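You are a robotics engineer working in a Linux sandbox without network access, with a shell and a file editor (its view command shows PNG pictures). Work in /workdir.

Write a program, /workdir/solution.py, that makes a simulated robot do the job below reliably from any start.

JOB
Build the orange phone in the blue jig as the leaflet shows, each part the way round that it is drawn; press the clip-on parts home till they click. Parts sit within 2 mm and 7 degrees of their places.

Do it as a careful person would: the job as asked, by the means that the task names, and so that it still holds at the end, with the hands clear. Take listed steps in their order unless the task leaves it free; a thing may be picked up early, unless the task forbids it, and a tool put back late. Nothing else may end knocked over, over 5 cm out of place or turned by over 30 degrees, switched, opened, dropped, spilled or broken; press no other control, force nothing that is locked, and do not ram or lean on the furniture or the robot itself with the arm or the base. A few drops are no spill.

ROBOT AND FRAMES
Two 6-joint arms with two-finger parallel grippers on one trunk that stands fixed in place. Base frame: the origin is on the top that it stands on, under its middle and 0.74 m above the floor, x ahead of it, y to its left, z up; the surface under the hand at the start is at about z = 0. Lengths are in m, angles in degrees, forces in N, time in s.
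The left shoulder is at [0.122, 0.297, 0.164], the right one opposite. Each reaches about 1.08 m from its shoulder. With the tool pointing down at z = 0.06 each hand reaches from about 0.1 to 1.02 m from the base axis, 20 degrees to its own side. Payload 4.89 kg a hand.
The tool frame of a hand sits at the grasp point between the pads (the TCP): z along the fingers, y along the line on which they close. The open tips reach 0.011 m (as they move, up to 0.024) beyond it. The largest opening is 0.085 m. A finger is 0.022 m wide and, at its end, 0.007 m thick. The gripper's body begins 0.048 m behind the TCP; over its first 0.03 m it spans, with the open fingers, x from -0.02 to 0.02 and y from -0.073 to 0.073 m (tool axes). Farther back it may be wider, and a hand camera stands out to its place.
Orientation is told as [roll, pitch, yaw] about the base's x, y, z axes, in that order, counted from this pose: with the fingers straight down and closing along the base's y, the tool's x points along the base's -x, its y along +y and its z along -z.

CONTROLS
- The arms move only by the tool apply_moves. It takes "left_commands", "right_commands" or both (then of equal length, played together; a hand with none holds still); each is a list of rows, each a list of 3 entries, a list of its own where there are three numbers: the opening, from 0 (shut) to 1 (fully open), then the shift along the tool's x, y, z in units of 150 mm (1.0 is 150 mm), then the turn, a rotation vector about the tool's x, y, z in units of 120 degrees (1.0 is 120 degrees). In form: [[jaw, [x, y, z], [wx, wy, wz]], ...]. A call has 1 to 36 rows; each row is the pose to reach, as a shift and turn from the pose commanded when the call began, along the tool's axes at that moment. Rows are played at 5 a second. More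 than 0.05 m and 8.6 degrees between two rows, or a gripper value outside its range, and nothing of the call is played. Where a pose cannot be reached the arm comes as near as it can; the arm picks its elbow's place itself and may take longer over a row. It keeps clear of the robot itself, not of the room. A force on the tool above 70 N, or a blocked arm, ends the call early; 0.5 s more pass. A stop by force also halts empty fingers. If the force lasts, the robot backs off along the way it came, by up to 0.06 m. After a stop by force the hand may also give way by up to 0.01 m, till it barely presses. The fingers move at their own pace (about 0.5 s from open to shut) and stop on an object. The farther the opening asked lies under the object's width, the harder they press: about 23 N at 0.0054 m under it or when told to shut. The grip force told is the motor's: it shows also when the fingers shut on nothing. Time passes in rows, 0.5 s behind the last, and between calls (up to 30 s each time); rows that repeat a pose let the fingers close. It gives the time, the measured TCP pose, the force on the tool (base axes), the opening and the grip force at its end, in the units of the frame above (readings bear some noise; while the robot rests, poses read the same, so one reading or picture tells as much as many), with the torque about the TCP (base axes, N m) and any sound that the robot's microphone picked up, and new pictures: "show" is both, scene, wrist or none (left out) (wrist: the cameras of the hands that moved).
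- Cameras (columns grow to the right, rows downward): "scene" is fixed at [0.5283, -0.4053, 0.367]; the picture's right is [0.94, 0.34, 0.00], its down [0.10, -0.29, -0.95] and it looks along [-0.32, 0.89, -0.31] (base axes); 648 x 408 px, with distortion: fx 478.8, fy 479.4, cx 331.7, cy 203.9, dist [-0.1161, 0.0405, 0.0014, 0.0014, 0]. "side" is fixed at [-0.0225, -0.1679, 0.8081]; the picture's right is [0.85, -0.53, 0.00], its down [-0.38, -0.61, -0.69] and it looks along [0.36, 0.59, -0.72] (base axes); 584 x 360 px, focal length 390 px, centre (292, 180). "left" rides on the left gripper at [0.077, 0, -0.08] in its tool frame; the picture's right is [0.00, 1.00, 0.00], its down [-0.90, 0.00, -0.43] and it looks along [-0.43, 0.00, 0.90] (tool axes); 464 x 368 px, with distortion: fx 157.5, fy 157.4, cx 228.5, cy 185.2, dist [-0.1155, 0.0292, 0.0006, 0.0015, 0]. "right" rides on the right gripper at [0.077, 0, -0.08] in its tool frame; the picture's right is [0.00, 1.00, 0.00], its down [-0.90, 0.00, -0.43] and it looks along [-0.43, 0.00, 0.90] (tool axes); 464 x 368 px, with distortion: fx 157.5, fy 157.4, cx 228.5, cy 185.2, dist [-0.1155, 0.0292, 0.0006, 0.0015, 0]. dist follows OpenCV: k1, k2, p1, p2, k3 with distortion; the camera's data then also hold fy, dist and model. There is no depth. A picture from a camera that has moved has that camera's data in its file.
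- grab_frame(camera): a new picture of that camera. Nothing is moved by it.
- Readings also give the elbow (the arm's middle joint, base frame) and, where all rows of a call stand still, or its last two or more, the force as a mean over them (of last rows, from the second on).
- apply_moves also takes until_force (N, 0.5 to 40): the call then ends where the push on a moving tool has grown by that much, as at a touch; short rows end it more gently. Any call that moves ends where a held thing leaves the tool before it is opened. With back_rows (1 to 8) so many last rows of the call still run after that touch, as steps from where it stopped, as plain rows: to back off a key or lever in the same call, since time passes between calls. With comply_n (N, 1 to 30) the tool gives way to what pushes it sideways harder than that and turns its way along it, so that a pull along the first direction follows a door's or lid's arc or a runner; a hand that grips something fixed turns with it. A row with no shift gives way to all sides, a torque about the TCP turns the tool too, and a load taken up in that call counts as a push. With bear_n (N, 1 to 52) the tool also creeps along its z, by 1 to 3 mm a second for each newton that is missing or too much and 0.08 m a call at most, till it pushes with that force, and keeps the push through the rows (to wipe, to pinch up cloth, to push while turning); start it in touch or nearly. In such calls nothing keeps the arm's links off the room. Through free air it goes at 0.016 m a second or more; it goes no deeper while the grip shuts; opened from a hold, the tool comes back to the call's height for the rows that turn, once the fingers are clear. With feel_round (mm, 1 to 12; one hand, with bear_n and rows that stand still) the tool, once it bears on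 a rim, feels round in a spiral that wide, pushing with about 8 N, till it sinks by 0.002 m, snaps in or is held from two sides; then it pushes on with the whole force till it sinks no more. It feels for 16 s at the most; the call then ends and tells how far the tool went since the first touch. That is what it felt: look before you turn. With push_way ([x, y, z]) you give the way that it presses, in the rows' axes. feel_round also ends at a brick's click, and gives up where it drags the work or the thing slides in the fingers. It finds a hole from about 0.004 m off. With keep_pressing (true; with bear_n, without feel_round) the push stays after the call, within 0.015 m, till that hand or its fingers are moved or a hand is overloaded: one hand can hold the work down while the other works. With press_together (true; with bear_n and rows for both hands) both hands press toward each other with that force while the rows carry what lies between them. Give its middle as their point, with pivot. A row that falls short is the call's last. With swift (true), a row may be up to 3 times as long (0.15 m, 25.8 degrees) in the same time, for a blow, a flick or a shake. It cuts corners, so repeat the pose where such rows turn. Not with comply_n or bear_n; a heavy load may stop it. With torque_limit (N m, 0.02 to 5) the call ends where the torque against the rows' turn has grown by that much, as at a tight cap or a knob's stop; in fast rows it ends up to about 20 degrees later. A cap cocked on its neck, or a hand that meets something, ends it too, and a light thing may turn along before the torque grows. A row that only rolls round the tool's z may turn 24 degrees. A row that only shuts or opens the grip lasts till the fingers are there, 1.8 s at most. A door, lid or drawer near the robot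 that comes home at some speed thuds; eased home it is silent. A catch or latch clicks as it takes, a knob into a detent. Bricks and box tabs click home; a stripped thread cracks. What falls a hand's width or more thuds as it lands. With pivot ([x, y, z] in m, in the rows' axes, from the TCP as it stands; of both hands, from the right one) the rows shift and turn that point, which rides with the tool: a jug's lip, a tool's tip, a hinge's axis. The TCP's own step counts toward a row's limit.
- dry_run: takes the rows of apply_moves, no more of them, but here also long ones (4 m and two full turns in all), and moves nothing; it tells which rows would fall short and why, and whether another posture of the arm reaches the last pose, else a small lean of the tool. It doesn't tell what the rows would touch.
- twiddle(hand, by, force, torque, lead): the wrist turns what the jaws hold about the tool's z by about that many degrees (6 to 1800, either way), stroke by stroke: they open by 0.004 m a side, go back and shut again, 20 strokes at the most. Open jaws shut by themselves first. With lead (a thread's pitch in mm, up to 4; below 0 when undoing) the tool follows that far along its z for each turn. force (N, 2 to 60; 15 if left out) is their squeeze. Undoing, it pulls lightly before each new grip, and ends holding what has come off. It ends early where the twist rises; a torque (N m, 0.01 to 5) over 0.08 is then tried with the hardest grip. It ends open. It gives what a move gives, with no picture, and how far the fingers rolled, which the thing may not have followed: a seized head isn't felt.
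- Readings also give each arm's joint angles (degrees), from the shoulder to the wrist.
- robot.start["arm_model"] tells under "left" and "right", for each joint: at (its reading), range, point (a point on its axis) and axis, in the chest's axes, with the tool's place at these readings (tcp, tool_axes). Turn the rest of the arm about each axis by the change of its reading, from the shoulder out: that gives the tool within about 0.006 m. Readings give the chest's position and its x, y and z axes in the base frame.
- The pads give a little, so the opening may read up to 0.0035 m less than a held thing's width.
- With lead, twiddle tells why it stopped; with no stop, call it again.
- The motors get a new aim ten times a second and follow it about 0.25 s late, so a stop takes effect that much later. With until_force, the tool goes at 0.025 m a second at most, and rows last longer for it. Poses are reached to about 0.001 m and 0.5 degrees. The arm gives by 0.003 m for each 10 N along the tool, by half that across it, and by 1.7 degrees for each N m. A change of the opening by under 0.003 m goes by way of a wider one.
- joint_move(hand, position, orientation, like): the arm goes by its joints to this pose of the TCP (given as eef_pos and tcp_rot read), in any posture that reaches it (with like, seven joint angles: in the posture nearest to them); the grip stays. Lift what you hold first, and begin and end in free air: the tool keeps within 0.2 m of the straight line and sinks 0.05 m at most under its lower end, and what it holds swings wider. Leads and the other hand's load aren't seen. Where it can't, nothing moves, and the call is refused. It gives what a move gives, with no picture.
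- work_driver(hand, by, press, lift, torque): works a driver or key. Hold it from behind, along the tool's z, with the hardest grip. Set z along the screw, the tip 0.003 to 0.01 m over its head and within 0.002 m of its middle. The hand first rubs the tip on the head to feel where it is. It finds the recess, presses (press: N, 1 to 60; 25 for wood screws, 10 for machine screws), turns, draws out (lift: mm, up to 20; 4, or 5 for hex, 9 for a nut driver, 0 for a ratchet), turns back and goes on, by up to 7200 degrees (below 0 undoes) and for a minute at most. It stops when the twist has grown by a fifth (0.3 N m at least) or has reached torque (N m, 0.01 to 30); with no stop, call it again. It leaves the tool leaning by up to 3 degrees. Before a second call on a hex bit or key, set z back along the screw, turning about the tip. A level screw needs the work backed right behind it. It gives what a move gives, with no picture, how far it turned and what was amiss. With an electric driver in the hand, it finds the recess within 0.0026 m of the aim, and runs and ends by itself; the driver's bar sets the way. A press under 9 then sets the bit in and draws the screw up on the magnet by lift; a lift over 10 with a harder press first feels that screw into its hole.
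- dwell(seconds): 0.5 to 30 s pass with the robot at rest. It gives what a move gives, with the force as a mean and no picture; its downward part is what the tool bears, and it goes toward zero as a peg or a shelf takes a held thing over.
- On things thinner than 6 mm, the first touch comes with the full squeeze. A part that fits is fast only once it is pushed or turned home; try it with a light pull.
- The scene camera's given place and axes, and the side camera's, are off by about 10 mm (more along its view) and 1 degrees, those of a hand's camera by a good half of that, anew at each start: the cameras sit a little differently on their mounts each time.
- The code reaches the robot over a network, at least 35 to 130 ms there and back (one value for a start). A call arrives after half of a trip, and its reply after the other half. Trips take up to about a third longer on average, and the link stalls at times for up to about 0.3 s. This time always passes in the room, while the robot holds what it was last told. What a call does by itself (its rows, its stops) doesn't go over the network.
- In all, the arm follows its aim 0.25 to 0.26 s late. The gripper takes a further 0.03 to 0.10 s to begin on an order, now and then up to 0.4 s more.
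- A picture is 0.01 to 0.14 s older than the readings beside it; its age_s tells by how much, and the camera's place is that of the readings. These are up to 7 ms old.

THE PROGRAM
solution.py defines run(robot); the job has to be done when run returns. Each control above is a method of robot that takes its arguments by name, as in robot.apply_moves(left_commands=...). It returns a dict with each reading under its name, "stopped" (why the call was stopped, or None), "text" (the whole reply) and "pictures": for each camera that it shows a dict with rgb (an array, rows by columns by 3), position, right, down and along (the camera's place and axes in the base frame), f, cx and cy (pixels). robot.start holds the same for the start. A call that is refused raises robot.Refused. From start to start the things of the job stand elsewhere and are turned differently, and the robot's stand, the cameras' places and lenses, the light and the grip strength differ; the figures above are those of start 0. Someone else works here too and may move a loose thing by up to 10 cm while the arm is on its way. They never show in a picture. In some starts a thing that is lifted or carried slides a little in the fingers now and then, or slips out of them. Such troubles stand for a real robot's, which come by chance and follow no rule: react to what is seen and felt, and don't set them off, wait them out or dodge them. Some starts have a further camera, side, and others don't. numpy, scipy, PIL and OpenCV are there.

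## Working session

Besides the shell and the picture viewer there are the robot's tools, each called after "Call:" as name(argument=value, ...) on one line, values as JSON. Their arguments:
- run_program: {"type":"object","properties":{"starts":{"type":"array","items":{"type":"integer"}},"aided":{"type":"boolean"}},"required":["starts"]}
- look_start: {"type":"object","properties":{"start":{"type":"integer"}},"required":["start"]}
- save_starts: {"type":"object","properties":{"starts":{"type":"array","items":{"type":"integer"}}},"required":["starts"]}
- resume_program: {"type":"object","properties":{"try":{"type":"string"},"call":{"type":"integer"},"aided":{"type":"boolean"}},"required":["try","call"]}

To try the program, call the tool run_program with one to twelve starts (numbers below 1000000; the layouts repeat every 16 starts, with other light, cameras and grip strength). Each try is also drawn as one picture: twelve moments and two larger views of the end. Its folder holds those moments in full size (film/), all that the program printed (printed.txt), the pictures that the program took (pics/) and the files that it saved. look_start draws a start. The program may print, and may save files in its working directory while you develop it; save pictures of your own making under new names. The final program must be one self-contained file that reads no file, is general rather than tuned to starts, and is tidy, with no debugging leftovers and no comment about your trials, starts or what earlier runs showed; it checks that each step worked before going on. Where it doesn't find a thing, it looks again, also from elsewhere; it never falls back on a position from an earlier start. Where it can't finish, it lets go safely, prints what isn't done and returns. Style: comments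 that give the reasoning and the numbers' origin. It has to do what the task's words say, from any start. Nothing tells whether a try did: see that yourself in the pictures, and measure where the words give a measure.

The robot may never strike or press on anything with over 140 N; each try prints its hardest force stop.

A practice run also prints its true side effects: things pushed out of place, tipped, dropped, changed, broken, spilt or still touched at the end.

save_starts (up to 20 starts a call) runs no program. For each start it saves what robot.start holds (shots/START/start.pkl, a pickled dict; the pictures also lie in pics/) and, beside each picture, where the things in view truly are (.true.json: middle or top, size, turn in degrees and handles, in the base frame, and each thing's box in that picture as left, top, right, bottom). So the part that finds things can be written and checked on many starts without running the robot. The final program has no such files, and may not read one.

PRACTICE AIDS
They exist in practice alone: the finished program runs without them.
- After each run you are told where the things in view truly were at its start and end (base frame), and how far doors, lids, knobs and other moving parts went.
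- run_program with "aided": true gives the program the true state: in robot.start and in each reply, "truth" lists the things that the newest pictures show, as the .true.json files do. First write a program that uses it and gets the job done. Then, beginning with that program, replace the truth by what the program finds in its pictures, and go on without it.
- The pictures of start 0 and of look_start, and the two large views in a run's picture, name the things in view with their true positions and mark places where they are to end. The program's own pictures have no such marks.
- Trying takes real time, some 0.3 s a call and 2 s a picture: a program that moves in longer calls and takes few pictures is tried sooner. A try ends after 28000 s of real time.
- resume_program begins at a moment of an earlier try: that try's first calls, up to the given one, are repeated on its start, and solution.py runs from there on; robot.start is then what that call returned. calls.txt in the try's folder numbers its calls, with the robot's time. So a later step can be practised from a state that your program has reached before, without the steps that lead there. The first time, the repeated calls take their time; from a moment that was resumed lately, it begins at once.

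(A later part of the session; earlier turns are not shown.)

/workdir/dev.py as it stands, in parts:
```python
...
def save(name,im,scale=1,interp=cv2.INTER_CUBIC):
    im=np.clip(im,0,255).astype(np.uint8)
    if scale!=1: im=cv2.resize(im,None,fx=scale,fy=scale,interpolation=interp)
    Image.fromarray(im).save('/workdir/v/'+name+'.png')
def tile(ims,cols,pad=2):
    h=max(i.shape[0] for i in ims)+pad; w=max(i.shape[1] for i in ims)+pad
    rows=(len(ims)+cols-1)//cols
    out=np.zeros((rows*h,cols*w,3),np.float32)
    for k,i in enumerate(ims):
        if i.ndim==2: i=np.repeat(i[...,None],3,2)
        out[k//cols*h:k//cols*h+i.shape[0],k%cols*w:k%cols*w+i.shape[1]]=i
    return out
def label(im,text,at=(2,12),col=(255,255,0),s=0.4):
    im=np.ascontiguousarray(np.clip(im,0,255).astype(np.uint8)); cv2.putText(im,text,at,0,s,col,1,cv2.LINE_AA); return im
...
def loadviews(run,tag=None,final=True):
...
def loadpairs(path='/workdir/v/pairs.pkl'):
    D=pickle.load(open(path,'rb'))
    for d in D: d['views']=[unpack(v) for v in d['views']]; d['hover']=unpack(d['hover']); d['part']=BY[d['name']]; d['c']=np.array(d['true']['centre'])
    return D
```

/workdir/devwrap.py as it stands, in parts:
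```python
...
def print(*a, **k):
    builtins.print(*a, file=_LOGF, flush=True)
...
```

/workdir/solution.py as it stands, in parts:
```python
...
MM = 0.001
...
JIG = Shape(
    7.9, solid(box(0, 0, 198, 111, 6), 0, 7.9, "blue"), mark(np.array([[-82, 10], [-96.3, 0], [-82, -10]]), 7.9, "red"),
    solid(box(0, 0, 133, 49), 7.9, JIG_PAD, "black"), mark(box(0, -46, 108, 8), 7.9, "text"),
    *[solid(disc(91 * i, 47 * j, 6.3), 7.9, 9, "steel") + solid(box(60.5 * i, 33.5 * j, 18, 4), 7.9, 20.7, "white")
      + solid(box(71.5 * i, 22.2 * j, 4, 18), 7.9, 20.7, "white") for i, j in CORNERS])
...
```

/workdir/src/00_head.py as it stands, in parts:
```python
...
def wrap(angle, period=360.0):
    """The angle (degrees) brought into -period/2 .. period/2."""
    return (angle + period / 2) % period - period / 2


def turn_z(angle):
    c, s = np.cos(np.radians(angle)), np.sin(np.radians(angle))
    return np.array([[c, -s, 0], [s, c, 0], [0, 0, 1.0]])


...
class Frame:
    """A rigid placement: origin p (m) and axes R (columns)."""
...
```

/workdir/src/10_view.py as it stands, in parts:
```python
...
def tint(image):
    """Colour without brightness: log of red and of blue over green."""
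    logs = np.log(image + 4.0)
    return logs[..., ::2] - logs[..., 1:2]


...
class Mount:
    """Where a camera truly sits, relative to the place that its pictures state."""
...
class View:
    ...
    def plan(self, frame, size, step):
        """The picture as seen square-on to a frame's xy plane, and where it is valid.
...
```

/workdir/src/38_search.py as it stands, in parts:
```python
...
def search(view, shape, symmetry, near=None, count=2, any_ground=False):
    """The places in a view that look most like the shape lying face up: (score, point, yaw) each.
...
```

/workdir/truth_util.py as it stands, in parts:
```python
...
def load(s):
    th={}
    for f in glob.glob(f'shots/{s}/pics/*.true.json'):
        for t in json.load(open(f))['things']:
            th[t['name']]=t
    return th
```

```bash
cd /workdir && cat src/80_work.py && cat src/devwrap.py 2>/dev/null || cat devwrap.py; cat e_main.py
```

```text
# ----------------------------------------------------------------------------------------------
# Building the phone
# ----------------------------------------------------------------------------------------------
PLAY = 0.003            # between each open pad and the part
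SQUEEZE = 0.005         # the opening asked for lies this far under the part's width: 13 to 22 N


def turned(pose, part):
    """The poses that look the same as this one, each with the cost of preferring it."""
    return [(pose @ Frame(R=turn_z(turn)), 0.5 * bool(turn)) for turn in range(0, 360, part.symmetry or 30)]


def cluttered(view, tool, width, on_bench):
    """The share of the ground under the open fingers that bears something, or is a tray's raised edge."""
    share = 0.0
    for side in BOTH:
        under = tool([0, side * (width / 2 + PLAY + 0.004), fingertip(width)])
        image, valid = view.plan(Frame(under, turn_z(tool.yaw)), (13, 5), 2 * MM)
        strange = strangeness((image @ COLOUR_AXES).transpose(2, 0, 1)) > 35 ** 2
        share += np.mean(valid & (strange | on_bench & (tint(image)[..., 0] > -0.17))) / 2
    return share


class Builder:
    def __init__(self, rig, finder):
        self.rig, self.finder, self.built = rig, finder, []
        self.relief, self.last_seen, self.failed, self.doubted = None, None, [], None

    def plans(self, part, pose, hands, view=None):
        """Ways to bring the part from this pose to its place, best first: (cost, hand, pose, grip)."""
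        found, above = [], pose.p[2] - np.mean([hand.bench for hand in hands])
        raised = above > 0.0095 and pose.tilt < 1 and part.overhangs
        options = grips(part, self.relief, PEDESTAL - 2 * MM if raised else -0.6 * MM)
        for hand in hands:
            seat = hand.phone @ part.place
            # Of the turns that look alike, the one nearest to the seat's keeps the part as it was laid out.
            start = min((alike for alike, _ in turned(pose, part)), key=lambda alike: abs(wrap(alike.yaw - seat.yaw)))
            alikes = turned(start, part)
            for grip in options:
                opening = grip.width + 2 * PLAY
                tools = [alike @ grip.tool for alike, _ in alikes] + [seat @ grip.tool]
                gaps = np.minimum(hand.room_for(tools, opening), hand.room_for([t.shifted(0.04 * UP) for t in tools], opening))
                for (alike, cost), tool, gap in zip(alikes, tools, np.minimum(gaps, gaps[-1])):
                    if gap > MARGIN / 2 and tool.tilt < 36:
                        cost += grip.cost + 40 * max(0, 0.02 - gap) + 0.3 * np.linalg.norm(tool.p - hand.tool.p)
                        cost += 8 * cluttered(view, tool, grip.width, above < 3 * MM) if view else 0
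                        cost += sum(3 * abs(tool.R[:, 1] @ bad.R[:, 1]) ** 4 + 2 * (tool.R[:, 0] @ bad.R[:, 0] > 0.98)
                                    for bad in self.failed if np.linalg.norm(bad.p - tool.p) < 0.03)
                        found.append((cost + abs(wrap(tool.yaw - hand.tool.yaw)) / 900, hand, alike, grip))
        return sorted(found, key=lambda plan: plan[0])

    def choose(self, part):
        """Finds the part and the best way to take it. The hand that takes it has to measure it itself."""
        for point, yaw in self.finder.whereabouts(part, self.last_seen):
            rough = Frame([*point[:2], LEVELS[-1]], turn_z(yaw))
            hands = [hand for _, hand, _, _ in self.plans(part, rough, list(self.rig.hands.values()))]
            hands += sorted(self.rig.hands.values(), key=lambda hand: -SIDE[hand.side] * point[1])
            seen = None
            for hand in dict.fromkeys(hands):
                try:
                    seen = self.finder.inspect(hand, part, point)
                except Trouble as trouble:
                    print(f"  {trouble}")
                    continue
                if not seen:
                    break
                pose, view = seen
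                point = on_level(pose)
                self.last_seen = (point, pose.yaw)
                plans = self.plans(part, pose, [hand], view)
                if plans:
                    return plans[0][1:]
            if seen:
                raise Trouble("no hand can take it from there to its place")
        return None

    def pick(self, hand, part, pose, grip):
        """Takes the part and lifts it; returns its pose in the tool's axes."""
        tool, out = pose @ grip.tool, pose.R[:, 2]
        self.failed.append(tool)
        hand.jaw = grip.width + 2 * PLAY
        hand.travel(tool.shifted(0.018 * out), [tool])
        now, compared = fit([hand.look()], part.shape, pose, "xy", SOFTS[1:])
        print(f"  hover {(pose.inverse() @ now).p / MM} expl {agreement(compared):.2f}")
        # From here steel can look just like the tray, so a place that was measured twice is believed.
        twice = self.doubted and np.linalg.norm(self.doubted.p - pose.p) < 0.002
        if not twice and (agreement(compared) < 0.1 or np.linalg.norm(now.p - pose.p) > 0.003):
            self.failed.pop()
            self.doubted = pose
            raise Trouble("it does not show where it was seen")
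        # An arm's height reading may be 1.5 mm off in places, which is more than a grip can spare. So the
        # open fingers, whose tips stand a little higher, first feel for the floor beside a level part.
        foot = fingertip(grip.width) - fingertip(hand.opening) - grip.under
        above = pose.p[2] - hand.bench
        floors = [foot, foot + PEDESTAL - part.shape.sag] if 0.0095 < above < 0.016 else [foot]
        feel = pose.tilt < 0.1 and above < 0.016
        heights = (0.010, 0.003, -floors[-1], -floors[-1] - 0.0025) if feel else (0.010, 0.003, 0, 0)
        hand.rows([tool.shifted(height * out) for height in heights], until_force=8)
        reached = (hand.tool.p - tool.p) @ out
        miss = min((reached + floor for floor in floors), key=abs)
        print(f"  floor {miss / MM:.2f} reached {reached / MM:.1f} {hand.force}")
        if feel and abs(miss) < 0.002 and (hand.force[2] > 1.5 or miss < 0):
            pose, tool = pose.shifted(miss * UP), tool.shifted(miss * UP)
        elif reached > 0.001:
            raise Trouble("the fingers met something beside it")
        hand.rows([tool])
        hand.settle(tool, (0.8, 0.6, 0.25))
        # Closing centres the part between the pads and turns it square to them.
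        held, wanted = hand.tool.inverse() @ pose, grip.tool.inverse()
        held = Frame([held.p[0], wanted.p[1], held.p[2]], wanted.R)
        hand.set_jaw(grip.width - SQUEEZE)
        print(f"  grip c{grip.closing} l{grip.lean} d {grip.depth / MM:.1f} short {grip.short / MM:.1f} {hand.side}: w {(hand.opening - grip.width) / MM:.1f} f {hand.reading('gripper_force')} {hand.force}")
        self.confirm(hand, grip)
        hand.speed = GENTLE
        stopped = hand.rise(0.025, out)
        if stopped:
            raise Trouble(f"it did not come up: {stopped}")
        self.confirm(hand, grip)
        self.failed.pop()
        return held

    def confirm(self, hand, grip):
        """A held part keeps the pads within about 1 mm of its width."""
        if not -1.5 * MM < hand.opening - grip.width < 1.8 * MM:
            raise Trouble(f"the fingers stand {hand.opening / MM:.1f} mm apart instead of {grip.width / MM:.1f}")

    def in_hand(self, hand, part, grip, held):
        view = hand.look()
        free = "yx"[grip.closing // 90 % 2] if part.shape.reach < 0.02 else "xyzXYZ"
        pose, (compared,) = fit([view], part.shape, view.tool @ held, free, (0.6 * MM, 0.0))
        change = (view.tool @ held).inverse() @ pose
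        print(f"  in hand {change.p / MM} {turn_of(change.R).round(1)} expl {compared.explained:.2f} w {(hand.opening - grip.width) / MM:.1f} f {hand.reading('gripper_force')}")
        return view.tool.inverse() @ pose

    def place(self, hand, part, grip, held):
        seat = hand.phone @ part.place
        tool, hover = seat @ held.inverse(), max(part.shape.height + MM, grip.short + 3 * MM)
        hand.travel(tool.shifted((hover + 0.012) * UP), [tool])
        self.confirm(hand, grip)
        self.in_hand(hand, part, grip, held)
        hand.lower(tool.shifted(hover * UP))
        hand.settle(tool.shifted(hover * UP), (0.3, 0.3, 0.8))
        self.confirm(hand, grip)
        self.last_seen = (on_level(seat), seat.yaw)
        hand.bear(2, int(1500 * hover) + 5)
        if hand.force[2] < 0.8:
            hand.bear(2, 5)
        print(f"  down {(seat.inverse() @ hand.tool @ held).p / MM} {hand.force} {hand.sounds}")
        hand.set_jaw(grip.width + 0.003)
        hand.speed = BRISK
        hand.rise(hover + 0.012)

    def check(self, hand, part):
        """Looks whether the part lies in its place; returns where the phone shows."""
        seat = hand.phone @ part.place
        view = self.rig.look_at(seat([0, 0, part.shape.level]), CLOSE + 0.3 * part.shape.reach, hands=[hand])
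        if not view:
            return hand.phone
        phone, whole = fit([view], assembly(self.built + [part]), hand.phone, "xyZ", SOFTS[1:])
        moved = hand.phone.inverse() @ phone
        seat = phone @ part.place
        pose, (compared,) = fit([view], part.shape, seat, "xyZ" if part.symmetry else "xy", SOFTS[1:])
        change = seat.inverse() @ pose
        print(f"  placed {change.p[:2] / MM} {change.yaw:.1f} expl {compared.explained:.2f}; phone {moved.p[:2] / MM} {moved.yaw:.2f} expl {agreement(whole):.2f} {hand.sounds}")
        # Dark parts hardly show against the phone; for them the touch that follows has to tell.
        if compared.explained > 0.5 and (np.linalg.norm(change.p) > 1.5 * MM or abs(change.yaw) > 6) and not hand.clicked:
            raise Trouble(f"it lies {np.linalg.norm(change.p) / MM:.1f} mm and {abs(change.yaw):.0f} degrees off its place")
        return phone if np.linalg.norm(moved.p) < 2 * MM else hand.phone

    def press(self, hand, part):
        """Feels the part's height with the shut fingertips, and presses it till it is home."""
        for spot in part.presses:
            options = [(cost + abs(wrap((hand.phone @ tool).yaw - hand.tool.yaw)) / 300, hand.phone @ tool)
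                       for cost, tool in press_tools(part, spot, self.relief)]
            options = [option for option, gap in zip(options, hand.room_for([tool for _, tool in options], 0.0)) if gap > MARGIN / 2]
            _, tool = min(options, key=lambda option: option[0])
            hand.jaw = 0.0
            hand.travel(tool.shifted(0.018 * UP), [tool])
            hand.lower(tool.shifted(0.005 * UP))
            hand.settle(tool.shifted(0.005 * UP), (0.8, 0.8, 1.2))
            hand.bear(2, 13)
            line = ""
            for force in (5, 10, 18, 30):
                hand.bear(force, 4)
                proud = (hand.tool.p - tool.p)[2]
                line += f" {hand.force[2]:.0f}N:{proud / MM:.2f}{hand.sounds or ''}"
                home = hand.clicked and force >= 10 if part.clips else proud < MM
                if home or not -2 * MM < proud < 3.5 * MM:
                    break
            print("  press" + line)
            hand.rise(0.02)
            if not -1.4 * MM < proud < (1.5 if hand.clicked else 0.5 if part.clips else 1) * MM:
                raise Trouble(f"its top feels {proud / MM:+.1f} mm off its height")

    def back_off(self):
        """After a trouble: what is still held is let down where it is, and the hands come up."""
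        for hand in self.rig.hands.values():
            hand.speed = BRISK
            if hand.tool.p[2] < TRAVEL_HEIGHT - 0.01:
                if hand.jaw < hand.opening - MM and hand.opening > 0.005:
                    hand.set_jaw(hand.opening + 0.004)
                hand.rise(0.03)

    def build(self, part):
        """Brings one part home, trying again from wherever it then is. Returns whether it worked."""
        self.relief, self.last_seen, self.failed, self.doubted = Relief(self.built), None, [], None
        for _ in range(4):
            try:
                plan = self.choose(part)
                if not plan:
                    print(f"  the {part.name} is not to be found")
                    return False
                hand, pose, grip = plan
                hand.sounds = []
                held = self.pick(hand, part, pose, grip)
                try:
                    self.in_hand(hand, part, grip, held)
                    self.place(hand, part, grip, held)
                except Trouble:
                    self.last_seen = (on_level(hand.tool), 0.0)
                    raise
                phone = self.check(hand, part)
                self.press(hand, part)
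                # The frame has 0.5 mm of play in the jig, and one view measures it to about 0.3 mm.
                change = offset(phone, hand.phone) * (0.4 if self.built else 1)
                for each in self.rig.hands.values():
                    each.phone = nudged(each.phone, change)
                self.built.append(part)
                self.finder.wanted.remove(part)
                return True
            except Trouble as trouble:
                print(f"  {part.name}: {trouble}")
                self.back_off()
        return False

import pickle, time
np.set_printoptions(suppress=True, linewidth=200, precision=3)
LOG = []
_take_in = Hand.take_in
def _logged(self, picture):
    import sys
    f = sys._getframe(1); names = []
    while f and len(names) < 5: names.append(f.f_code.co_name); f = f.f_back
    pic = dict(picture); pic['rgb'] = cv2.imencode('.png', np.asarray(picture['rgb'], np.uint8))[1]
    entry = dict(tag=TAG[0], by=names, side=self.side, opening=self.opening, pic=pic, mount=(self.mount.error.p, self.mount.error.R), time=self.rig.reply['time_s'])
    with open('views.pkl', 'ab') as fh: pickle.dump(entry, fh)
    return _take_in(self, picture)
Hand.take_in = _logged
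TAG = ['start']

CALLS = [0]; SHOW_ODD = True
class Counting:
    def __init__(self, robot): self._r = robot; self.start = robot.start; self.Refused = robot.Refused
    def __getattr__(self, name):
        def call(**kw):
            CALLS[0] += 1
            r = getattr(self._r, name)(**kw)
            with open('replies.pkl', 'ab') as fh: pickle.dump((CALLS[0], TAG[0], kw, {k: v for k, v in r.items() if k not in ('pictures', 'text')}), fh)
            odd = [l for l in r['text'].splitlines() if not l.startswith(('time_s', 'left_', 'right_', 'chest')) and 'joints allow' not in l and 'as much as was asked' not in l]
            if odd and SHOW_ODD: print('   >>', CALLS[0], ' / '.join(odd)[:300])
            return r
        return call
def checkpoint(name, builder):
    rig = builder.rig
    st = dict(calls=CALLS[0], built=[p.name for p in builder.built], room=rig.room.solids, jig=(builder.finder.jig.p, builder.finder.jig.R),
              leads={p.name: l for p, l in builder.finder.leads.items()}, walls=(builder.finder.side_wall, builder.finder.back_wall, builder.finder.leaflet.p, builder.finder.leaflet.R),
              hands={s: dict(mount=(h.mount.error.p, h.mount.error.R), bench=h.bench, phone=(h.phone.p, h.phone.R), bias=h.bias, jaw=h.jaw, aim=(h.aim.p, h.aim.R)) for s, h in rig.hands.items()})
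    try: allst = pickle.load(open('ck.pkl', 'rb'))
    except FileNotFoundError: allst = {}
    allst[name] = st; pickle.dump(allst, open('ck.pkl', 'wb')); print(f'== {name}: call {CALLS[0]} t {rig.reply["time_s"]:.0f} cpu {time.process_time():.0f}')
def restore(robot, run, name):
    st = pickle.load(open(f'/workdir/runs/{run}/ck.pkl', 'rb'))[name]; CALLS[0] = st['calls']
    rig = Rig(Counting(robot)); finder = Finder.__new__(Finder); finder.rig = rig; finder.jig = Frame(*st['jig']); rig.room.solids = st['room']
    finder.side_wall, finder.back_wall = st['walls'][:2]; finder.leaflet = Frame(*st['walls'][2:]); finder.overview = []; finder.known = {}
    for s, d in st['hands'].items():
        h = rig.hands[s]; h.mount.error = Frame(*d['mount']); h.mount.known = True; h.bench = d['bench']; h.phone = Frame(*d['phone']); h.bias = d['bias']; h.jaw = d['jaw']; h.aim = Frame(*d['aim'])
    b = Builder(rig, finder); b.built = [p for p in PARTS if p.name in st['built']]
    finder.wanted = [p for p in PARTS if p not in b.built]; finder.leads = {p: st['leads'][p.name] for p in finder.wanted}
    return b

import builtins
_LOGF = open('log.txt', 'a')
def print(*a, **k):
    builtins.print(*a, file=_LOGF, flush=True)
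def say(*a):
    builtins.print(*a); print(*a)
def true_thing(rig, name):
    tr = rig.reply.get('truth') or []; tr = tr.get('things', tr) if isinstance(tr, dict) else tr
    t = [t for t in tr if t['name'].endswith(name.replace('camera cover', 'bezel'))]
    return t[0] if t else None
def rel(hand, name):
    t = true_thing(hand.rig, name)
    return f"rel {(hand.tool.inverse()(t['centre']) * 1e3).round(1)} yaw {wrap(t['yaw'] - hand.tool.yaw):.0f} tilt {t.get('tilt')}" if t else 'no truth'
_in_hand, _check = Builder.in_hand, Builder.check
def _in_hand2(self, hand, part, grip, held):
    r = _in_hand(self, hand, part, grip, held); t = true_thing(self.rig, part.name)
    if t: print('      T in hand', ((hand.tool @ held).inverse()(t['centre']) * 1e3).round(1), f"yaw {wrap(t['yaw'] - (hand.tool @ held).yaw, part.symmetry or 1):.0f} tilt {t.get('tilt')}")
    return r
def _check2(self, hand, part):
    try: return _check(self, hand, part)
    finally: _placed(self, part)
def _placed(self, part):
    t = true_thing(self.rig, part.name); f = true_thing(self.rig, 'phone frame')
    if t and f:
        F = Frame(f['centre'], turn_z(f['yaw']))
        print('      T placed', ((F.inverse()(t['centre']) - part.place.p) * 1e3).round(1), f"yaw {wrap(t['yaw'] - f['yaw']):.0f} tilt {t.get('tilt')}")
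Builder.in_hand, Builder.check = _in_hand2, _check2

RESUME = None
def run(robot):
    if RESUME: b = restore(robot, *RESUME)
    else:
        rig = Rig(Counting(robot)); finder = Finder(rig); TAG[0] = 'survey'; finder.start(); b = Builder(rig, finder); checkpoint('jig', b)
    bad = []
    for part in [p for p in PARTS if p not in b.built]:
        TAG[0] = part.name
        try: ok = b.build(part)
        except Exception:
            import traceback; print(traceback.format_exc()); ok = False; b.back_off()
        if not ok: bad.append(part.name)
        checkpoint(part.name, b)
        if len(bad) > 2 or PARTS[0] not in b.built: break
    say('NOT DONE', bad)
```

```bash
cd /workdir && cat dev.py lib.py fake.py; cat v/levels.py v/pairs.py
```

```text
from lib import *
from PIL import Image
def save(name,im,scale=1,interp=cv2.INTER_CUBIC):
    im=np.clip(im,0,255).astype(np.uint8)
    if scale!=1: im=cv2.resize(im,None,fx=scale,fy=scale,interpolation=interp)
    Image.fromarray(im).save('/workdir/v/'+name+'.png')
def tile(ims,cols,pad=2):
    h=max(i.shape[0] for i in ims)+pad; w=max(i.shape[1] for i in ims)+pad
    rows=(len(ims)+cols-1)//cols
    out=np.zeros((rows*h,cols*w,3),np.float32)
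    for k,i in enumerate(ims):
        if i.ndim==2: i=np.repeat(i[...,None],3,2)
        out[k//cols*h:k//cols*h+i.shape[0],k%cols*w:k%cols*w+i.shape[1]]=i
    return out
def label(im,text,at=(2,12),col=(255,255,0),s=0.4):
    im=np.ascontiguousarray(np.clip(im,0,255).astype(np.uint8)); cv2.putText(im,text,at,0,s,col,1,cv2.LINE_AA); return im
def startof(s): return pickle.load(open(f'/workdir/shots/{s}/start.pkl','rb'))
def views_of(path,mounts=None,tags=None):
    mounts=mounts or {s:Mount() for s in SIDE}
    out=[]
    for tag,side,r in pickle.load(open(path,'rb')):
        if tags is None or tag in tags:
            v=View(r['pictures'][side],mounts[side],side,r[side+'_gripper_width']); v.tag=tag; v.reply=r; out.append(v)
    return out
def mount9():
    m=Mount(); m.error=Frame(np.array([3.42,-8.44,2.32])*MM,turn_by([-0.17,-0.04,-0.36])); m.known=True
    return {'right':m,'left':Mount()}
def ortho(V,F,size,st,n=6,steep=0.0,power=2):
    g=[]
    for v in V:
        d=unit(v.camera.p-F.p)@F.R[:,2]
        g.append(v.grain(F.p) if d>steep else 1)
    idx=np.argsort(g)[:n]
    acc=np.zeros((*size,3));W=np.zeros(size)
    for i in idx:
        if g[i]>=1: continue
        im,ok=V[i].plan(F,size,st); w=ok/(g[i]*1e3)**power
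        acc+=im*w[...,None];W+=w
    return acc/(W[...,None]+1e-9)
def crop(v,p,r=0.015,out=200):
    c=v.project(np.array(p)); d=np.linalg.norm(np.array(p)-v.camera.p)
    half=max(np.abs(v.project(np.array(p)+r*v.camera.R[:,:2].T)-c).max(),6)
    s=out/2/half
    M=np.array([[s,0,out/2-s*c[0]],[0,s,out/2-s*c[1]]])
    return cv2.warpAffine(v.image,M,(out,out),flags=cv2.INTER_CUBIC)
P9={'jack':(0.273,-0.345,.018),'earpiece':(0.335,-0.345,.018),'finger':(0.397,-0.344,.017),'selfie':(0.459,-0.344,.018),
       'copper':(0.459,-0.282,.017),'motor':(0.397,-0.282,.018),'camcover':(0.335,-0.283,.018),'speaker':(0.273,-0.283,.018),
       'maincam':(0.272,-0.221,.018),'square':(0.334,-0.221,.017),'pedestal':(0.397,-0.221,.013),'wide':(0.458,-0.22,.018),
       'card':(0.147,-0.117,.004),'port':(0.282,0.143,.016)}
def gridded(im,st,every=5,gain=1):
    """im rows along x, cols along y -> shown with x to the right, y up"""
    im=np.clip(im.transpose(1,0,2)[::-1]*gain,0,255).astype(np.uint8).copy(); H,W=im.shape[:2]
    px=lambda x:(W-1)/2+x*MM/st; py=lambda y:(H-1)/2-y*MM/st
    for x in range(-120,121,every):
        for y in range(-120,121,every):
            c=(int(round(px(x))),int(round(py(y))))
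            if 0<=c[0]<W and 0<=c[1]<H: cv2.circle(im,c,1,(0,255,255) if x%10==0 and y%10==0 else (255,255,255),-1 )
        if x%10==0: im=label(im,str(x),(int(px(x))-8,H-3),s=0.35); im=label(im,str(x),(1,int(py(x))+4),s=0.35)
    return im
def sweep(V,F,size,st,zs,n=8):
    g=[v.grain(F.p) if unit(v.camera.p-F.p)[2]>0.6 else 1 for v in V]; idx=[i for i in np.argsort(g)[:n] if g[i]<1.0e-3]
    out=[]
    for z in zs:
        ims=[];oks=[]
        for i in idx:
            im,ok=V[i].plan(Frame([*F.p[:2],z],F.R),size,st); im=np.log(im+10); im=cv2.GaussianBlur(im,(0,0),0.3e-3/st)-cv2.GaussianBlur(im,(0,0),1e-3/st); ims.append(im*ok[...,None])
        out.append((np.sum(ims,0)**2).sum()/(np.array(ims)**2).sum()/len(idx))
    return zs[np.argmax(out)],max(out),len(idx)
def loadviews(run,tag=None,final=True):
    out=[]; fh=open(f'/workdir/runs/{run}/views.pkl','rb'); E=[]
    while True:
        try: E.append(pickle.load(fh))
        except EOFError: break
    mounts={}
    for e in E:
        m=mounts.setdefault(e['side'],Mount()); m.error=Frame(*e['mount']); m.known=True
    try:
        for side,h in list(ck(run).values())[-1]['hands'].items(): mounts.setdefault(side,Mount()).error=Frame(*h['mount'])
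    except FileNotFoundError: pass
    for e in E:
        if tag is None or e['tag']==tag or e['tag'] in (tag if isinstance(tag,(list,tuple)) else ()):
            pic=dict(e['pic']); pic['rgb']=cv2.imdecode(pic['rgb'],1)
            v=View(pic,mounts[e['side']],e['side'],e['opening']); v.tag=e['tag']; v.by=e['by']; v.time=e['time']; out.append(v)
    return out
def ck(run): return pickle.load(open(f'/workdir/runs/{run}/ck.pkl','rb'))
def rundir(n): return glob.glob(f'/workdir/runs/{n:03d}_*')[0].split('/')[-1]
BY={p.name:p for p in PARTS}
def replies(run):
    fh=open(f'/workdir/runs/{run}/replies.pkl','rb'); E=[]
    while True:
        try: E.append(pickle.load(fh))
        except EOFError: return E
def trace(run,lo,hi,name=None):
    for n,tag,kw,r in replies(run):
        if lo<=n<=hi:
            side='left' if 'left_commands' in kw else 'right'; rows=kw.get(side+'_commands',[])
            T=Frame(r[side+'_eef_pos'],Rotation.from_euler('xyz',r[side+'_tcp_rot'],degrees=True).as_matrix()@DOWN)
            tr=r.get('truth') or []; tr=tr.get('things',tr) if isinstance(tr,dict) else tr
            t=[t for t in tr if t['name'].endswith(name or tag)]
            rel=f"rel {(T.inverse()(t[0]['centre'])*1e3).round(1)} yaw {wrap(t[0]['yaw']-T.yaw):.0f} tilt {t[0].get('tilt')}" if t else ''
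            print(n,side[0],len(rows),{k:v for k,v in kw.items() if 'commands' not in k and k!='push_way'},f"t{r['time_s']:.1f}",(T.p*1e3).round(1),f"w{r[side+'_gripper_width']*1e3:.1f} f{r[side+'_gripper_force']}",np.array(r[side+'_force']),rel,(r['stopped'] or '')[:16])
def unpack(d):
    if not d: return None
    v=View.__new__(View); v.image=d['image'].astype(np.float32); v.focal=d['focal']; v.centre=d['centre']; v.distortion=d['distortion']; v.stated=Frame(*d['stated'])
    v.mount=Mount(); v.mount.error=Frame(*d['mount']); v.mount.known=True; v.side=d['side']; v.opening=d['opening']; v.tool=v.stated@STATED_CAMERA.inverse(); v._free=None
    return v
def loadpairs(path='/workdir/v/pairs.pkl'):
    D=pickle.load(open(path,'rb'))
    for d in D: d['views']=[unpack(v) for v in d['views']]; d['hover']=unpack(d['hover']); d['part']=BY[d['name']]; d['c']=np.array(d['true']['centre'])
    return D
import glob
for _f in sorted(glob.glob('/workdir/src/[0-9]*.py')): exec(compile(open(_f).read(),_f,'exec'))
import pickle,json,sys,time
np.set_printoptions(suppress=True,linewidth=200,precision=4)
from dev import *
class Fake:
    class Refused(Exception): pass
    def __init__(s,start): s.start=start; s.st=dict(start); s.calls=0; s.nrows=0
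    def apply_moves(s,**kw):
        s.st=dict(s.st); s.calls+=1
        for side in SIDE:
            rows=kw.get(side+'_commands')
            if rows:
                s.nrows+=len(rows)
                T=Frame(s.st[side+'_eef_pos'],Rotation.from_euler('xyz',s.st[side+'_tcp_rot'],degrees=True).as_matrix()@DOWN)
                last=Frame()
                for j,p,w in rows:
                    F=Frame(np.array(p)*.15,turn_by(np.array(w)*120)); d=last.inverse()@F; last=F
                    assert np.linalg.norm(d.p)<=0.05 and np.linalg.norm(turn_of(d.R))<=8.6
                T=T@F; s.st[side+'_eef_pos']=T.p; s.st[side+'_tcp_rot']=Rotation.from_matrix(T.R@DOWN).as_euler('xyz',degrees=True); s.st[side+'_gripper_width']=j*0.085
        s.st['stopped']=None; s.st['text']=''
        return s.st
import sys; sys.path.insert(0,'/workdir')
from dev import *
D=loadpairs()
PALETTE['pink']=(120,90,85)
def stood(part):
    s=part.shape; size=np.ptp(s.points[:,:2],axis=0)/MM
    foot=box(0,0,*np.maximum(size*0.7,size-8)) if part.symmetry else disc(0,0,size[0]*0.75)
    return Shape(s.level/MM,s.solids,solid(foot,-7+s.sag/MM,s.sag/MM-0.01,'pink'))
ST={p:stood(p) for p in PARTS}
def likeness(c,shape):
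    if not hasattr(c,'shares'): return 0
    sh=c.shares[c.valid]; im=c.image[c.valid]@COLOUR_AXES; best=-9
    for paint in shape.paints:
        A=np.zeros((len(sh),3,4)); A[:,:,3]=sh@paint@COLOUR_AXES
        for k in range(3): A[:,k,k]=sh[:,0]
        x=np.linalg.lstsq(A.reshape(-1,4),im.ravel(),rcond=None)[0]
        x[3]=np.clip(x[3],0.5,1.6)
        best=max(best,1-np.sum((A@x-im)**2)/np.sum((im-im.mean(0))**2))
    return best
rows=[]
for d in D:
    part=d['part']; t=d['true']
    if t['tilt']>1 or part.shape.reach>0.035: continue
    foot=t['foot_top_z'][0]
    if foot>0.0145: continue
    k=int(np.argmin(abs(LEVELS-foot)))
    a,b=d['views']; eye=a.camera.p
    f=search(a,part.shape,part.symmetry,d['c'],1)
    if not f: continue
    _,pt,yaw=f[0]
    if part.symmetry==360 and abs(wrap(yaw-t['yaw']))>90: yaw+=180
    res=np.zeros((4,3)); ps=[]
    for j,lv in enumerate(LEVELS):
        z=d['bench']+lv-0.2*MM-(part.shape.sag if j==2 else 0)
        top=eye+(pt-eye)*(eye[2]-z-part.shape.level)/(eye[2]-pt[2])
        g=Frame(top-part.shape.level*UP,turn_z(yaw)); free='xyZ' if part.symmetry else 'xy'
        p0,c0=fit([a,b],part.shape,g,free,SOFTS[1:]); res[0,j]=agreement(c0); res[2,j]=np.mean([likeness(c,part.shape) for c in c0])
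        sh=ST[part] if j==2 else part.shape
        p1,c1=fit([a,b],sh,g,free,SOFTS[1:]) if j==2 else (p0,c0); res[1,j]=agreement(c1); res[3,j]=np.mean([likeness(c,sh) for c in c1])
        ps.append((p0,p1))
    m=res[:,k]-np.delete(res,k,1).max(1)
    rows.append((part.name,d['run'],k,m,res[:,k],[(p.p-d['c'])[:2]*1e3 for p in ps[k]]))
for p in PARTS:
    R=[r for r in rows if r[0]==p.name]
    if R: print(f'{p.name:19s} n{len(R):2d} lv{sorted({r[2] for r in R})} min margin',np.min([r[3] for r in R],0).round(2),'mean',np.mean([r[3] for r in R],0).round(2),'min score',np.min([r[4] for r in R],0).round(2),'xy change',np.max([np.linalg.norm(r[5][0]-r[5][1]) for r in R]).round(2))
print([(r[0],r[1],r[3].round(2)) for r in rows if r[3][3]<0.08])
import sys; sys.path.insert(0,'/workdir')
from dev import *
def truths(r):
    tr=r.get('truth') or []; return tr.get('things',tr) if isinstance(tr,dict) else tr
def pairs(run):
    V=loadviews(run); R={round(r['time_s'],2):r for n,tag,kw,r in replies(run)}
    try: st=ck(run)['jig']
    except FileNotFoundError: return
    i=0
    while i<len(V)-1:
        a,b=V[i],V[i+1]
        if a.by[2:3]==['inspect'] and b.by[2:3]==['inspect'] and a.tag==b.tag and a.side==b.side:
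            hover=V[i+2] if i+2<len(V) and V[i+2].by[1]=='pick' else None
            t=[t for t in truths(R[round(a.time,2)]) if t['name'].endswith(a.tag.replace('camera cover','bezel'))]
            if t and a.grain(np.array(t[0]['centre']))<1.2e-3 and b.grain(np.array(t[0]['centre']))<1.3e-3:
                for v in (a,b,hover):
                    if v: v.image=v.image.astype(np.float16); v._free=None
                yield dict(run=run,name=a.tag,views=[a,b],hover=hover,true=t[0],bench=st['hands'][a.side]['bench'],jig=st['jig'],time=a.time)
            i+=2
        else: i+=1
if __name__=='__main__':
    D=[p for run in sorted(glob.glob('/workdir/runs/02[67]_*')) for p in pairs(run.split('/')[-1])]
    print(len(D))
    def pack(v): return v and dict(image=v.image,focal=v.focal,centre=v.centre,distortion=v.distortion,stated=(v.stated.p,v.stated.R),mount=(v.mount.error.p,v.mount.error.R),side=v.side,opening=v.opening)
    for d in D: d['views']=[pack(v) for v in d['views']]; d['hover']=pack(d['hover'])
    pickle.dump(D,open('/workdir/v/pairs.pkl','wb'))
    print(D[3]['true'])
```

```bash
cd /workdir && cat > v/q1.py <<'EOF'
import sys; sys.path.insert(0,'/workdir')
from dev import *
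D=loadpairs()
print(len(D), D[3]['true'])
for d in D:
    t=d['true']
    if d['name'] in ('card reader','large bracket','small bracket','back cover') or t['tilt']>1 or t['foot_top_z'][0]>0.0145 or t['foot_top_z'][0]<0.011:
        print(d['run'],d['name'],np.round(d['c']*1e3),'yaw',t['yaw'],'tilt',t['tilt'],np.array(t['foot_top_z'])*1e3,'bench',round(d['bench']*1e3,2))
import json
for s in range(16):
    seen={}
    for f in glob.glob(f'/workdir/shots/{s}/pics/*.true.json'):
        tr=json.load(open(f)); tr=tr.get('things',tr) if isinstance(tr,dict) else tr
        for t in tr: seen[t['name']]=t
    for n,t in seen.items():
        if any(k in n for k in ('card','bracket','back cover')) and 'other' not in n: print(s,n,np.round(np.array(t['centre'])*1e3),t.get('tilt'),t.get('foot_top_z'))
EOF
python3 v/q1.py
```

```text
186 {'name': 'selfie camera', 'centre': [0.433, -0.197, 0.016], 'size': [0.01, 0.01, 0.005], 'yaw': -73.0, 'tilt': 0, 'foot_top_z': [0.013, 0.018]}
026_start1 card reader [248. 170.   2.] yaw 82.0 tilt 0 [0. 4.] bench -0.03
026_start9 card reader [ 147. -117.    2.] yaw 81.0 tilt 0 [0. 4.] bench 0.05
027_start16 card reader [614. 176.   2.] yaw 17.0 tilt 0 [0. 4.] bench -0.28
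027_start16 card reader [385. 435.  16.] yaw -73.0 tilt 20 [12. 19.] bench -0.57
027_start16 card reader [385. 435.  16.] yaw -73.0 tilt 20 [12. 19.] bench -0.57
027_start16 card reader [385. 435.  16.] yaw -73.0 tilt 20 [12. 19.] bench -0.57
027_start16 card reader [386. 435.  12.] yaw -76.0 tilt 13 [ 8. 15.] bench -0.57
027_start16 card reader [385. 435.  12.] yaw -76.0 tilt 13 [ 9. 15.] bench -0.57
027_start16 copper shield [315. 472.  22.] yaw -90.0 tilt 0 [20. 24.] bench -0.57
027_start16 copper shield [315. 472.  22.] yaw -90.0 tilt 0 [20. 24.] bench -0.57
027_start16 copper shield [315. 472.  22.] yaw -90.0 tilt 0 [20. 24.] bench -0.57
027_start16 copper shield [315. 472.  22.] yaw -90.0 tilt 0 [20. 24.] bench -0.57
027_start18 card reader [ 437. -356.    2.] yaw -113.0 tilt 0 [0. 4.] bench -0.76
027_start19 wide camera [ 367. -249.    9.] yaw -74.0 tilt 180 [ 6. 12.] bench -0.18
027_start19 square shield [336. -44.  26.] yaw -90.0 tilt 0 [24. 28.] bench -0.34
027_start19 card reader [ 232. -428.    8.] yaw 127.0 tilt 0 [ 6. 10.] bench -0.34
027_start19 copper shield [ 422. -279.    8.] yaw 169.0 tilt 180 [ 6. 10.] bench -0.34
027_start19 copper shield [ 422. -279.    8.] yaw 169.0 tilt 180 [ 6. 10.] bench -0.34
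027_start19 copper shield [ 422. -279.    8.] yaw 169.0 tilt 180 [ 6. 10.] bench -0.34
027_start19 copper shield [ 422. -279.    8.] yaw 169.0 tilt 180 [ 6. 10.] bench -0.34
027_start19 fingerprint reader [ 362. -383.    8.] yaw -79.0 tilt 180 [ 6. 10.] bench -0.18
027_start23 main board [330. 362.  25.] yaw -92.0 tilt 6 [20. 30.] bench -0.66
027_start23 main board [331. 365.  25.] yaw -96.0 tilt 0 [24. 27.] bench -0.66
027_start23 wide camera [332. 375.  28.] yaw -91.0 tilt 6 [25. 32.] bench -0.66
027_start23 wide camera [332. 375.  28.] yaw -91.0 tilt 6 [25. 32.] bench -0.66
027_start23 wide camera [332. 375.  28.] yaw -91.0 tilt 6 [25. 32.] bench -0.66
027_start23 main camera [344. 374.  27.] yaw -97.0 tilt 4 [24. 31.] bench -0.66
027_start23 main camera [343. 374.  27.] yaw -96.0 tilt 4 [24. 31.] bench -0.66
027_start23 main camera [343. 374.  27.] yaw -92.0 tilt 3 [24. 31.] bench -0.66
027_start26 card reader [327. 184.   8.] yaw -91.0 tilt 0 [ 6. 10.] bench -0.58
027_start30 vibration motor [312. 280.  33.] yaw -65.0 tilt 8 [30. 36.] bench -0.11
027_start30 vibration motor [312. 277.  33.] yaw -64.0 tilt 8 [29. 36.] bench -0.11
027_start30 vibration motor [312. 276.  33.] yaw -66.0 tilt 8 [29. 36.] bench -0.11
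027_start30 loudspeaker [140. 123.   3.] yaw 161.0 tilt 0 [0. 5.] bench -0.11
027_start30 loudspeaker [362. 285.  32.] yaw 172.0 tilt 8 [28. 36.] bench -0.11
027_start30 loudspeaker [362. 285.  32.] yaw 172.0 tilt 8 [28. 36.] bench -0.11
027_start30 loudspeaker [362. 285.  32.] yaw 172.0 tilt 8 [28. 36.] bench -0.11
027_start30 port board [328. 280.  32.] yaw -91.0 tilt 8 [29. 36.] bench -0.69
027_start30 port board [328. 280.  32.] yaw -91.0 tilt 8 [29. 36.] bench -0.69
027_start30 port board [328. 280.  32.] yaw -91.0 tilt 8 [29. 36.] bench -0.11
027_start31 card reader [182. -82.   2.] yaw 146.0 tilt 0 [0. 4.] bench -0.39
0 card reader [614. 176.   2.] 0 [0.0, 0.004]
1 card reader [248. 170.   2.] 0 [0.0, 0.004]
2 card reader [ 437. -356.    2.] 0 [0.0, 0.004]
3 card reader [ 234. -430.    8.] 0 [0.006, 0.01]
4 large bracket [ 62. 267.   5.] 0 [0.0, 0.011]
5 card reader [131. 114.   2.] 0 [0.0, 0.004]
6 card reader [ 366. -236.    8.] 0 [0.006, 0.01]
7 card reader [144. 292.   2.] 0 [0.0, 0.004]
8 card reader [ 463. -189.    2.] 0 [0.0, 0.004]
9 card reader [ 147. -117.    2.] 0 [0.0, 0.004]
10 card reader [327. 184.   8.] 0 [0.006, 0.01]
11 card reader [ 423. -142.    2.] 0 [0.0, 0.004]
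12 card reader [ 133. -200.    2.] 0 [0.0, 0.004]
13 card reader [483. 129.   2.] 0 [0.0, 0.004]
14 card reader [251. 531.   8.] 0 [0.006, 0.01]
15 large bracket [ 264. -100.   10.] 8 [0.0, 0.019]
```

```bash
cd /workdir && cat > v/q2.py <<'EOF'
import sys; sys.path.insert(0,'/workdir')
from dev import *
L=pickle.load(open('/workdir/v/layouts.pkl','rb'))
print(list(L[0].keys()))
ims=[]
for run in sorted(glob.glob('/workdir/runs/02[267]_*')):
    run=run.split('/')[-1]; s=int(run.split('start')[1])%16
    try: V=[v for v in loadviews(run) if v.by[1:3]==['look_at','start'] or v.by[2:3]==['start'] and v.by[1]=='look_at']
    except Exception as e: print(run,e); continue
    for v in V:
        v.mount=Mount(); v._free=None
        f=search(v,JIG,360,count=1)
        if not f: print(run,'none'); continue
        sc,pt,yaw=f[0]
        out=[]
        for turn in (0,180):
            F=Frame([*pt[:2],0.008],turn_z(yaw+turn))
            im,ok=v.plan(F,(200,112),MM)
            red=np.percentile(tint(im[0:24,44:68])[...,0],95)
            rim=np.r_[im[46:154,6:14].reshape(-1,3)]
            strip=np.log(rim[:,0]+4).mean()
            t=tint(im); plate=np.r_[t[20:180,2:18].reshape(-1,2),t[20:180,94:110].reshape(-1,2)]
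            out.append((wrap(yaw+turn),red,strip,np.median(plate,0)))
        print(run,f'{sc:.2f}',pt.round(3),[f'{o[0]:.0f} red {o[1]:.2f} strip {o[2]:.2f}' for o in out],out[0][3].round(2))
        ims.append(label(im,run[2:]))
save('jigs',tile(ims,12))
EOF
python3 v/q2.py
```

```text
['phone frame', 'headphone jack', 'earpiece', 'selfie camera', 'vibration motor', 'loudspeaker', 'main board', 'port board', 'wide camera', 'main camera', 'square shield', 'card reader', 'copper shield', 'battery', 'link strip', 'fingerprint reader', 'camera cover']
026_start1 0.61 [0.324 0.086 0.012] ['-90 red 1.13 strip 4.60', '90 red -0.57 strip 3.75'] [-0.59  0.29]
026_start9 0.67 [ 0.327 -0.06   0.012] ['-90 red 1.07 strip 4.59', '90 red -0.48 strip 3.83'] [-0.58  0.29]
027_start16 0.65 [0.329 0.436 0.012] ['-90 red 1.08 strip 4.27', '90 red -0.60 strip 3.98'] [-0.58  0.29]
027_start18 0.59 [ 0.33  -0.068  0.012] ['90 red -0.34 strip 3.91', '-90 red 1.00 strip 4.37'] [-0.58  0.24]
027_start19 0.75 [ 0.326 -0.063  0.012] ['-90 red 1.05 strip 4.18', '90 red -0.42 strip 3.84'] [-0.58  0.29]
027_start20 0.71 [0.277 0.129 0.012] ['-90 red 1.02 strip 4.61', '90 red -0.42 strip 3.57'] [-0.58  0.3 ]
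027_start21 0.65 [0.285 0.134 0.012] ['-90 red 1.04 strip 4.54', '90 red -0.30 strip 3.50'] [-0.58  0.31]
027_start23 0.65 [0.318 0.342 0.012] ['-90 red 1.16 strip 4.35', '90 red -0.50 strip 3.98'] [-0.61  0.33]
027_start26 0.58 [0.325 0.021 0.012] ['-90 red 1.08 strip 4.42', '90 red -0.53 strip 3.47'] [-0.59  0.3 ]
027_start29 0.71 [0.33  0.182 0.012] ['90 red -0.44 strip 3.82', '-90 red 0.09 strip 4.30'] [-0.57  0.3 ]
027_start29 0.73 [0.328 0.181 0.012] ['90 red -0.34 strip 3.78', '-90 red 0.09 strip 4.42'] [-0.57  0.31]
027_start29 0.72 [0.319 0.192 0.012] ['-90 red 0.12 strip 4.24', '90 red -0.36 strip 3.81'] [-0.56  0.32]
027_start29 0.72 [0.328 0.192 0.012] ['90 red -0.32 strip 3.73', '-90 red 0.11 strip 4.09'] [-0.57  0.32]
027_start30 0.64 [0.327 0.341 0.012] ['-90 red 1.09 strip 4.03', '90 red -0.56 strip 4.03'] [-0.58  0.32]
027_start31 0.67 [ 0.341 -0.072  0.012] ['-90 red 1.08 strip 4.12', '90 red -0.42 strip 3.71'] [-0.59  0.31]
```

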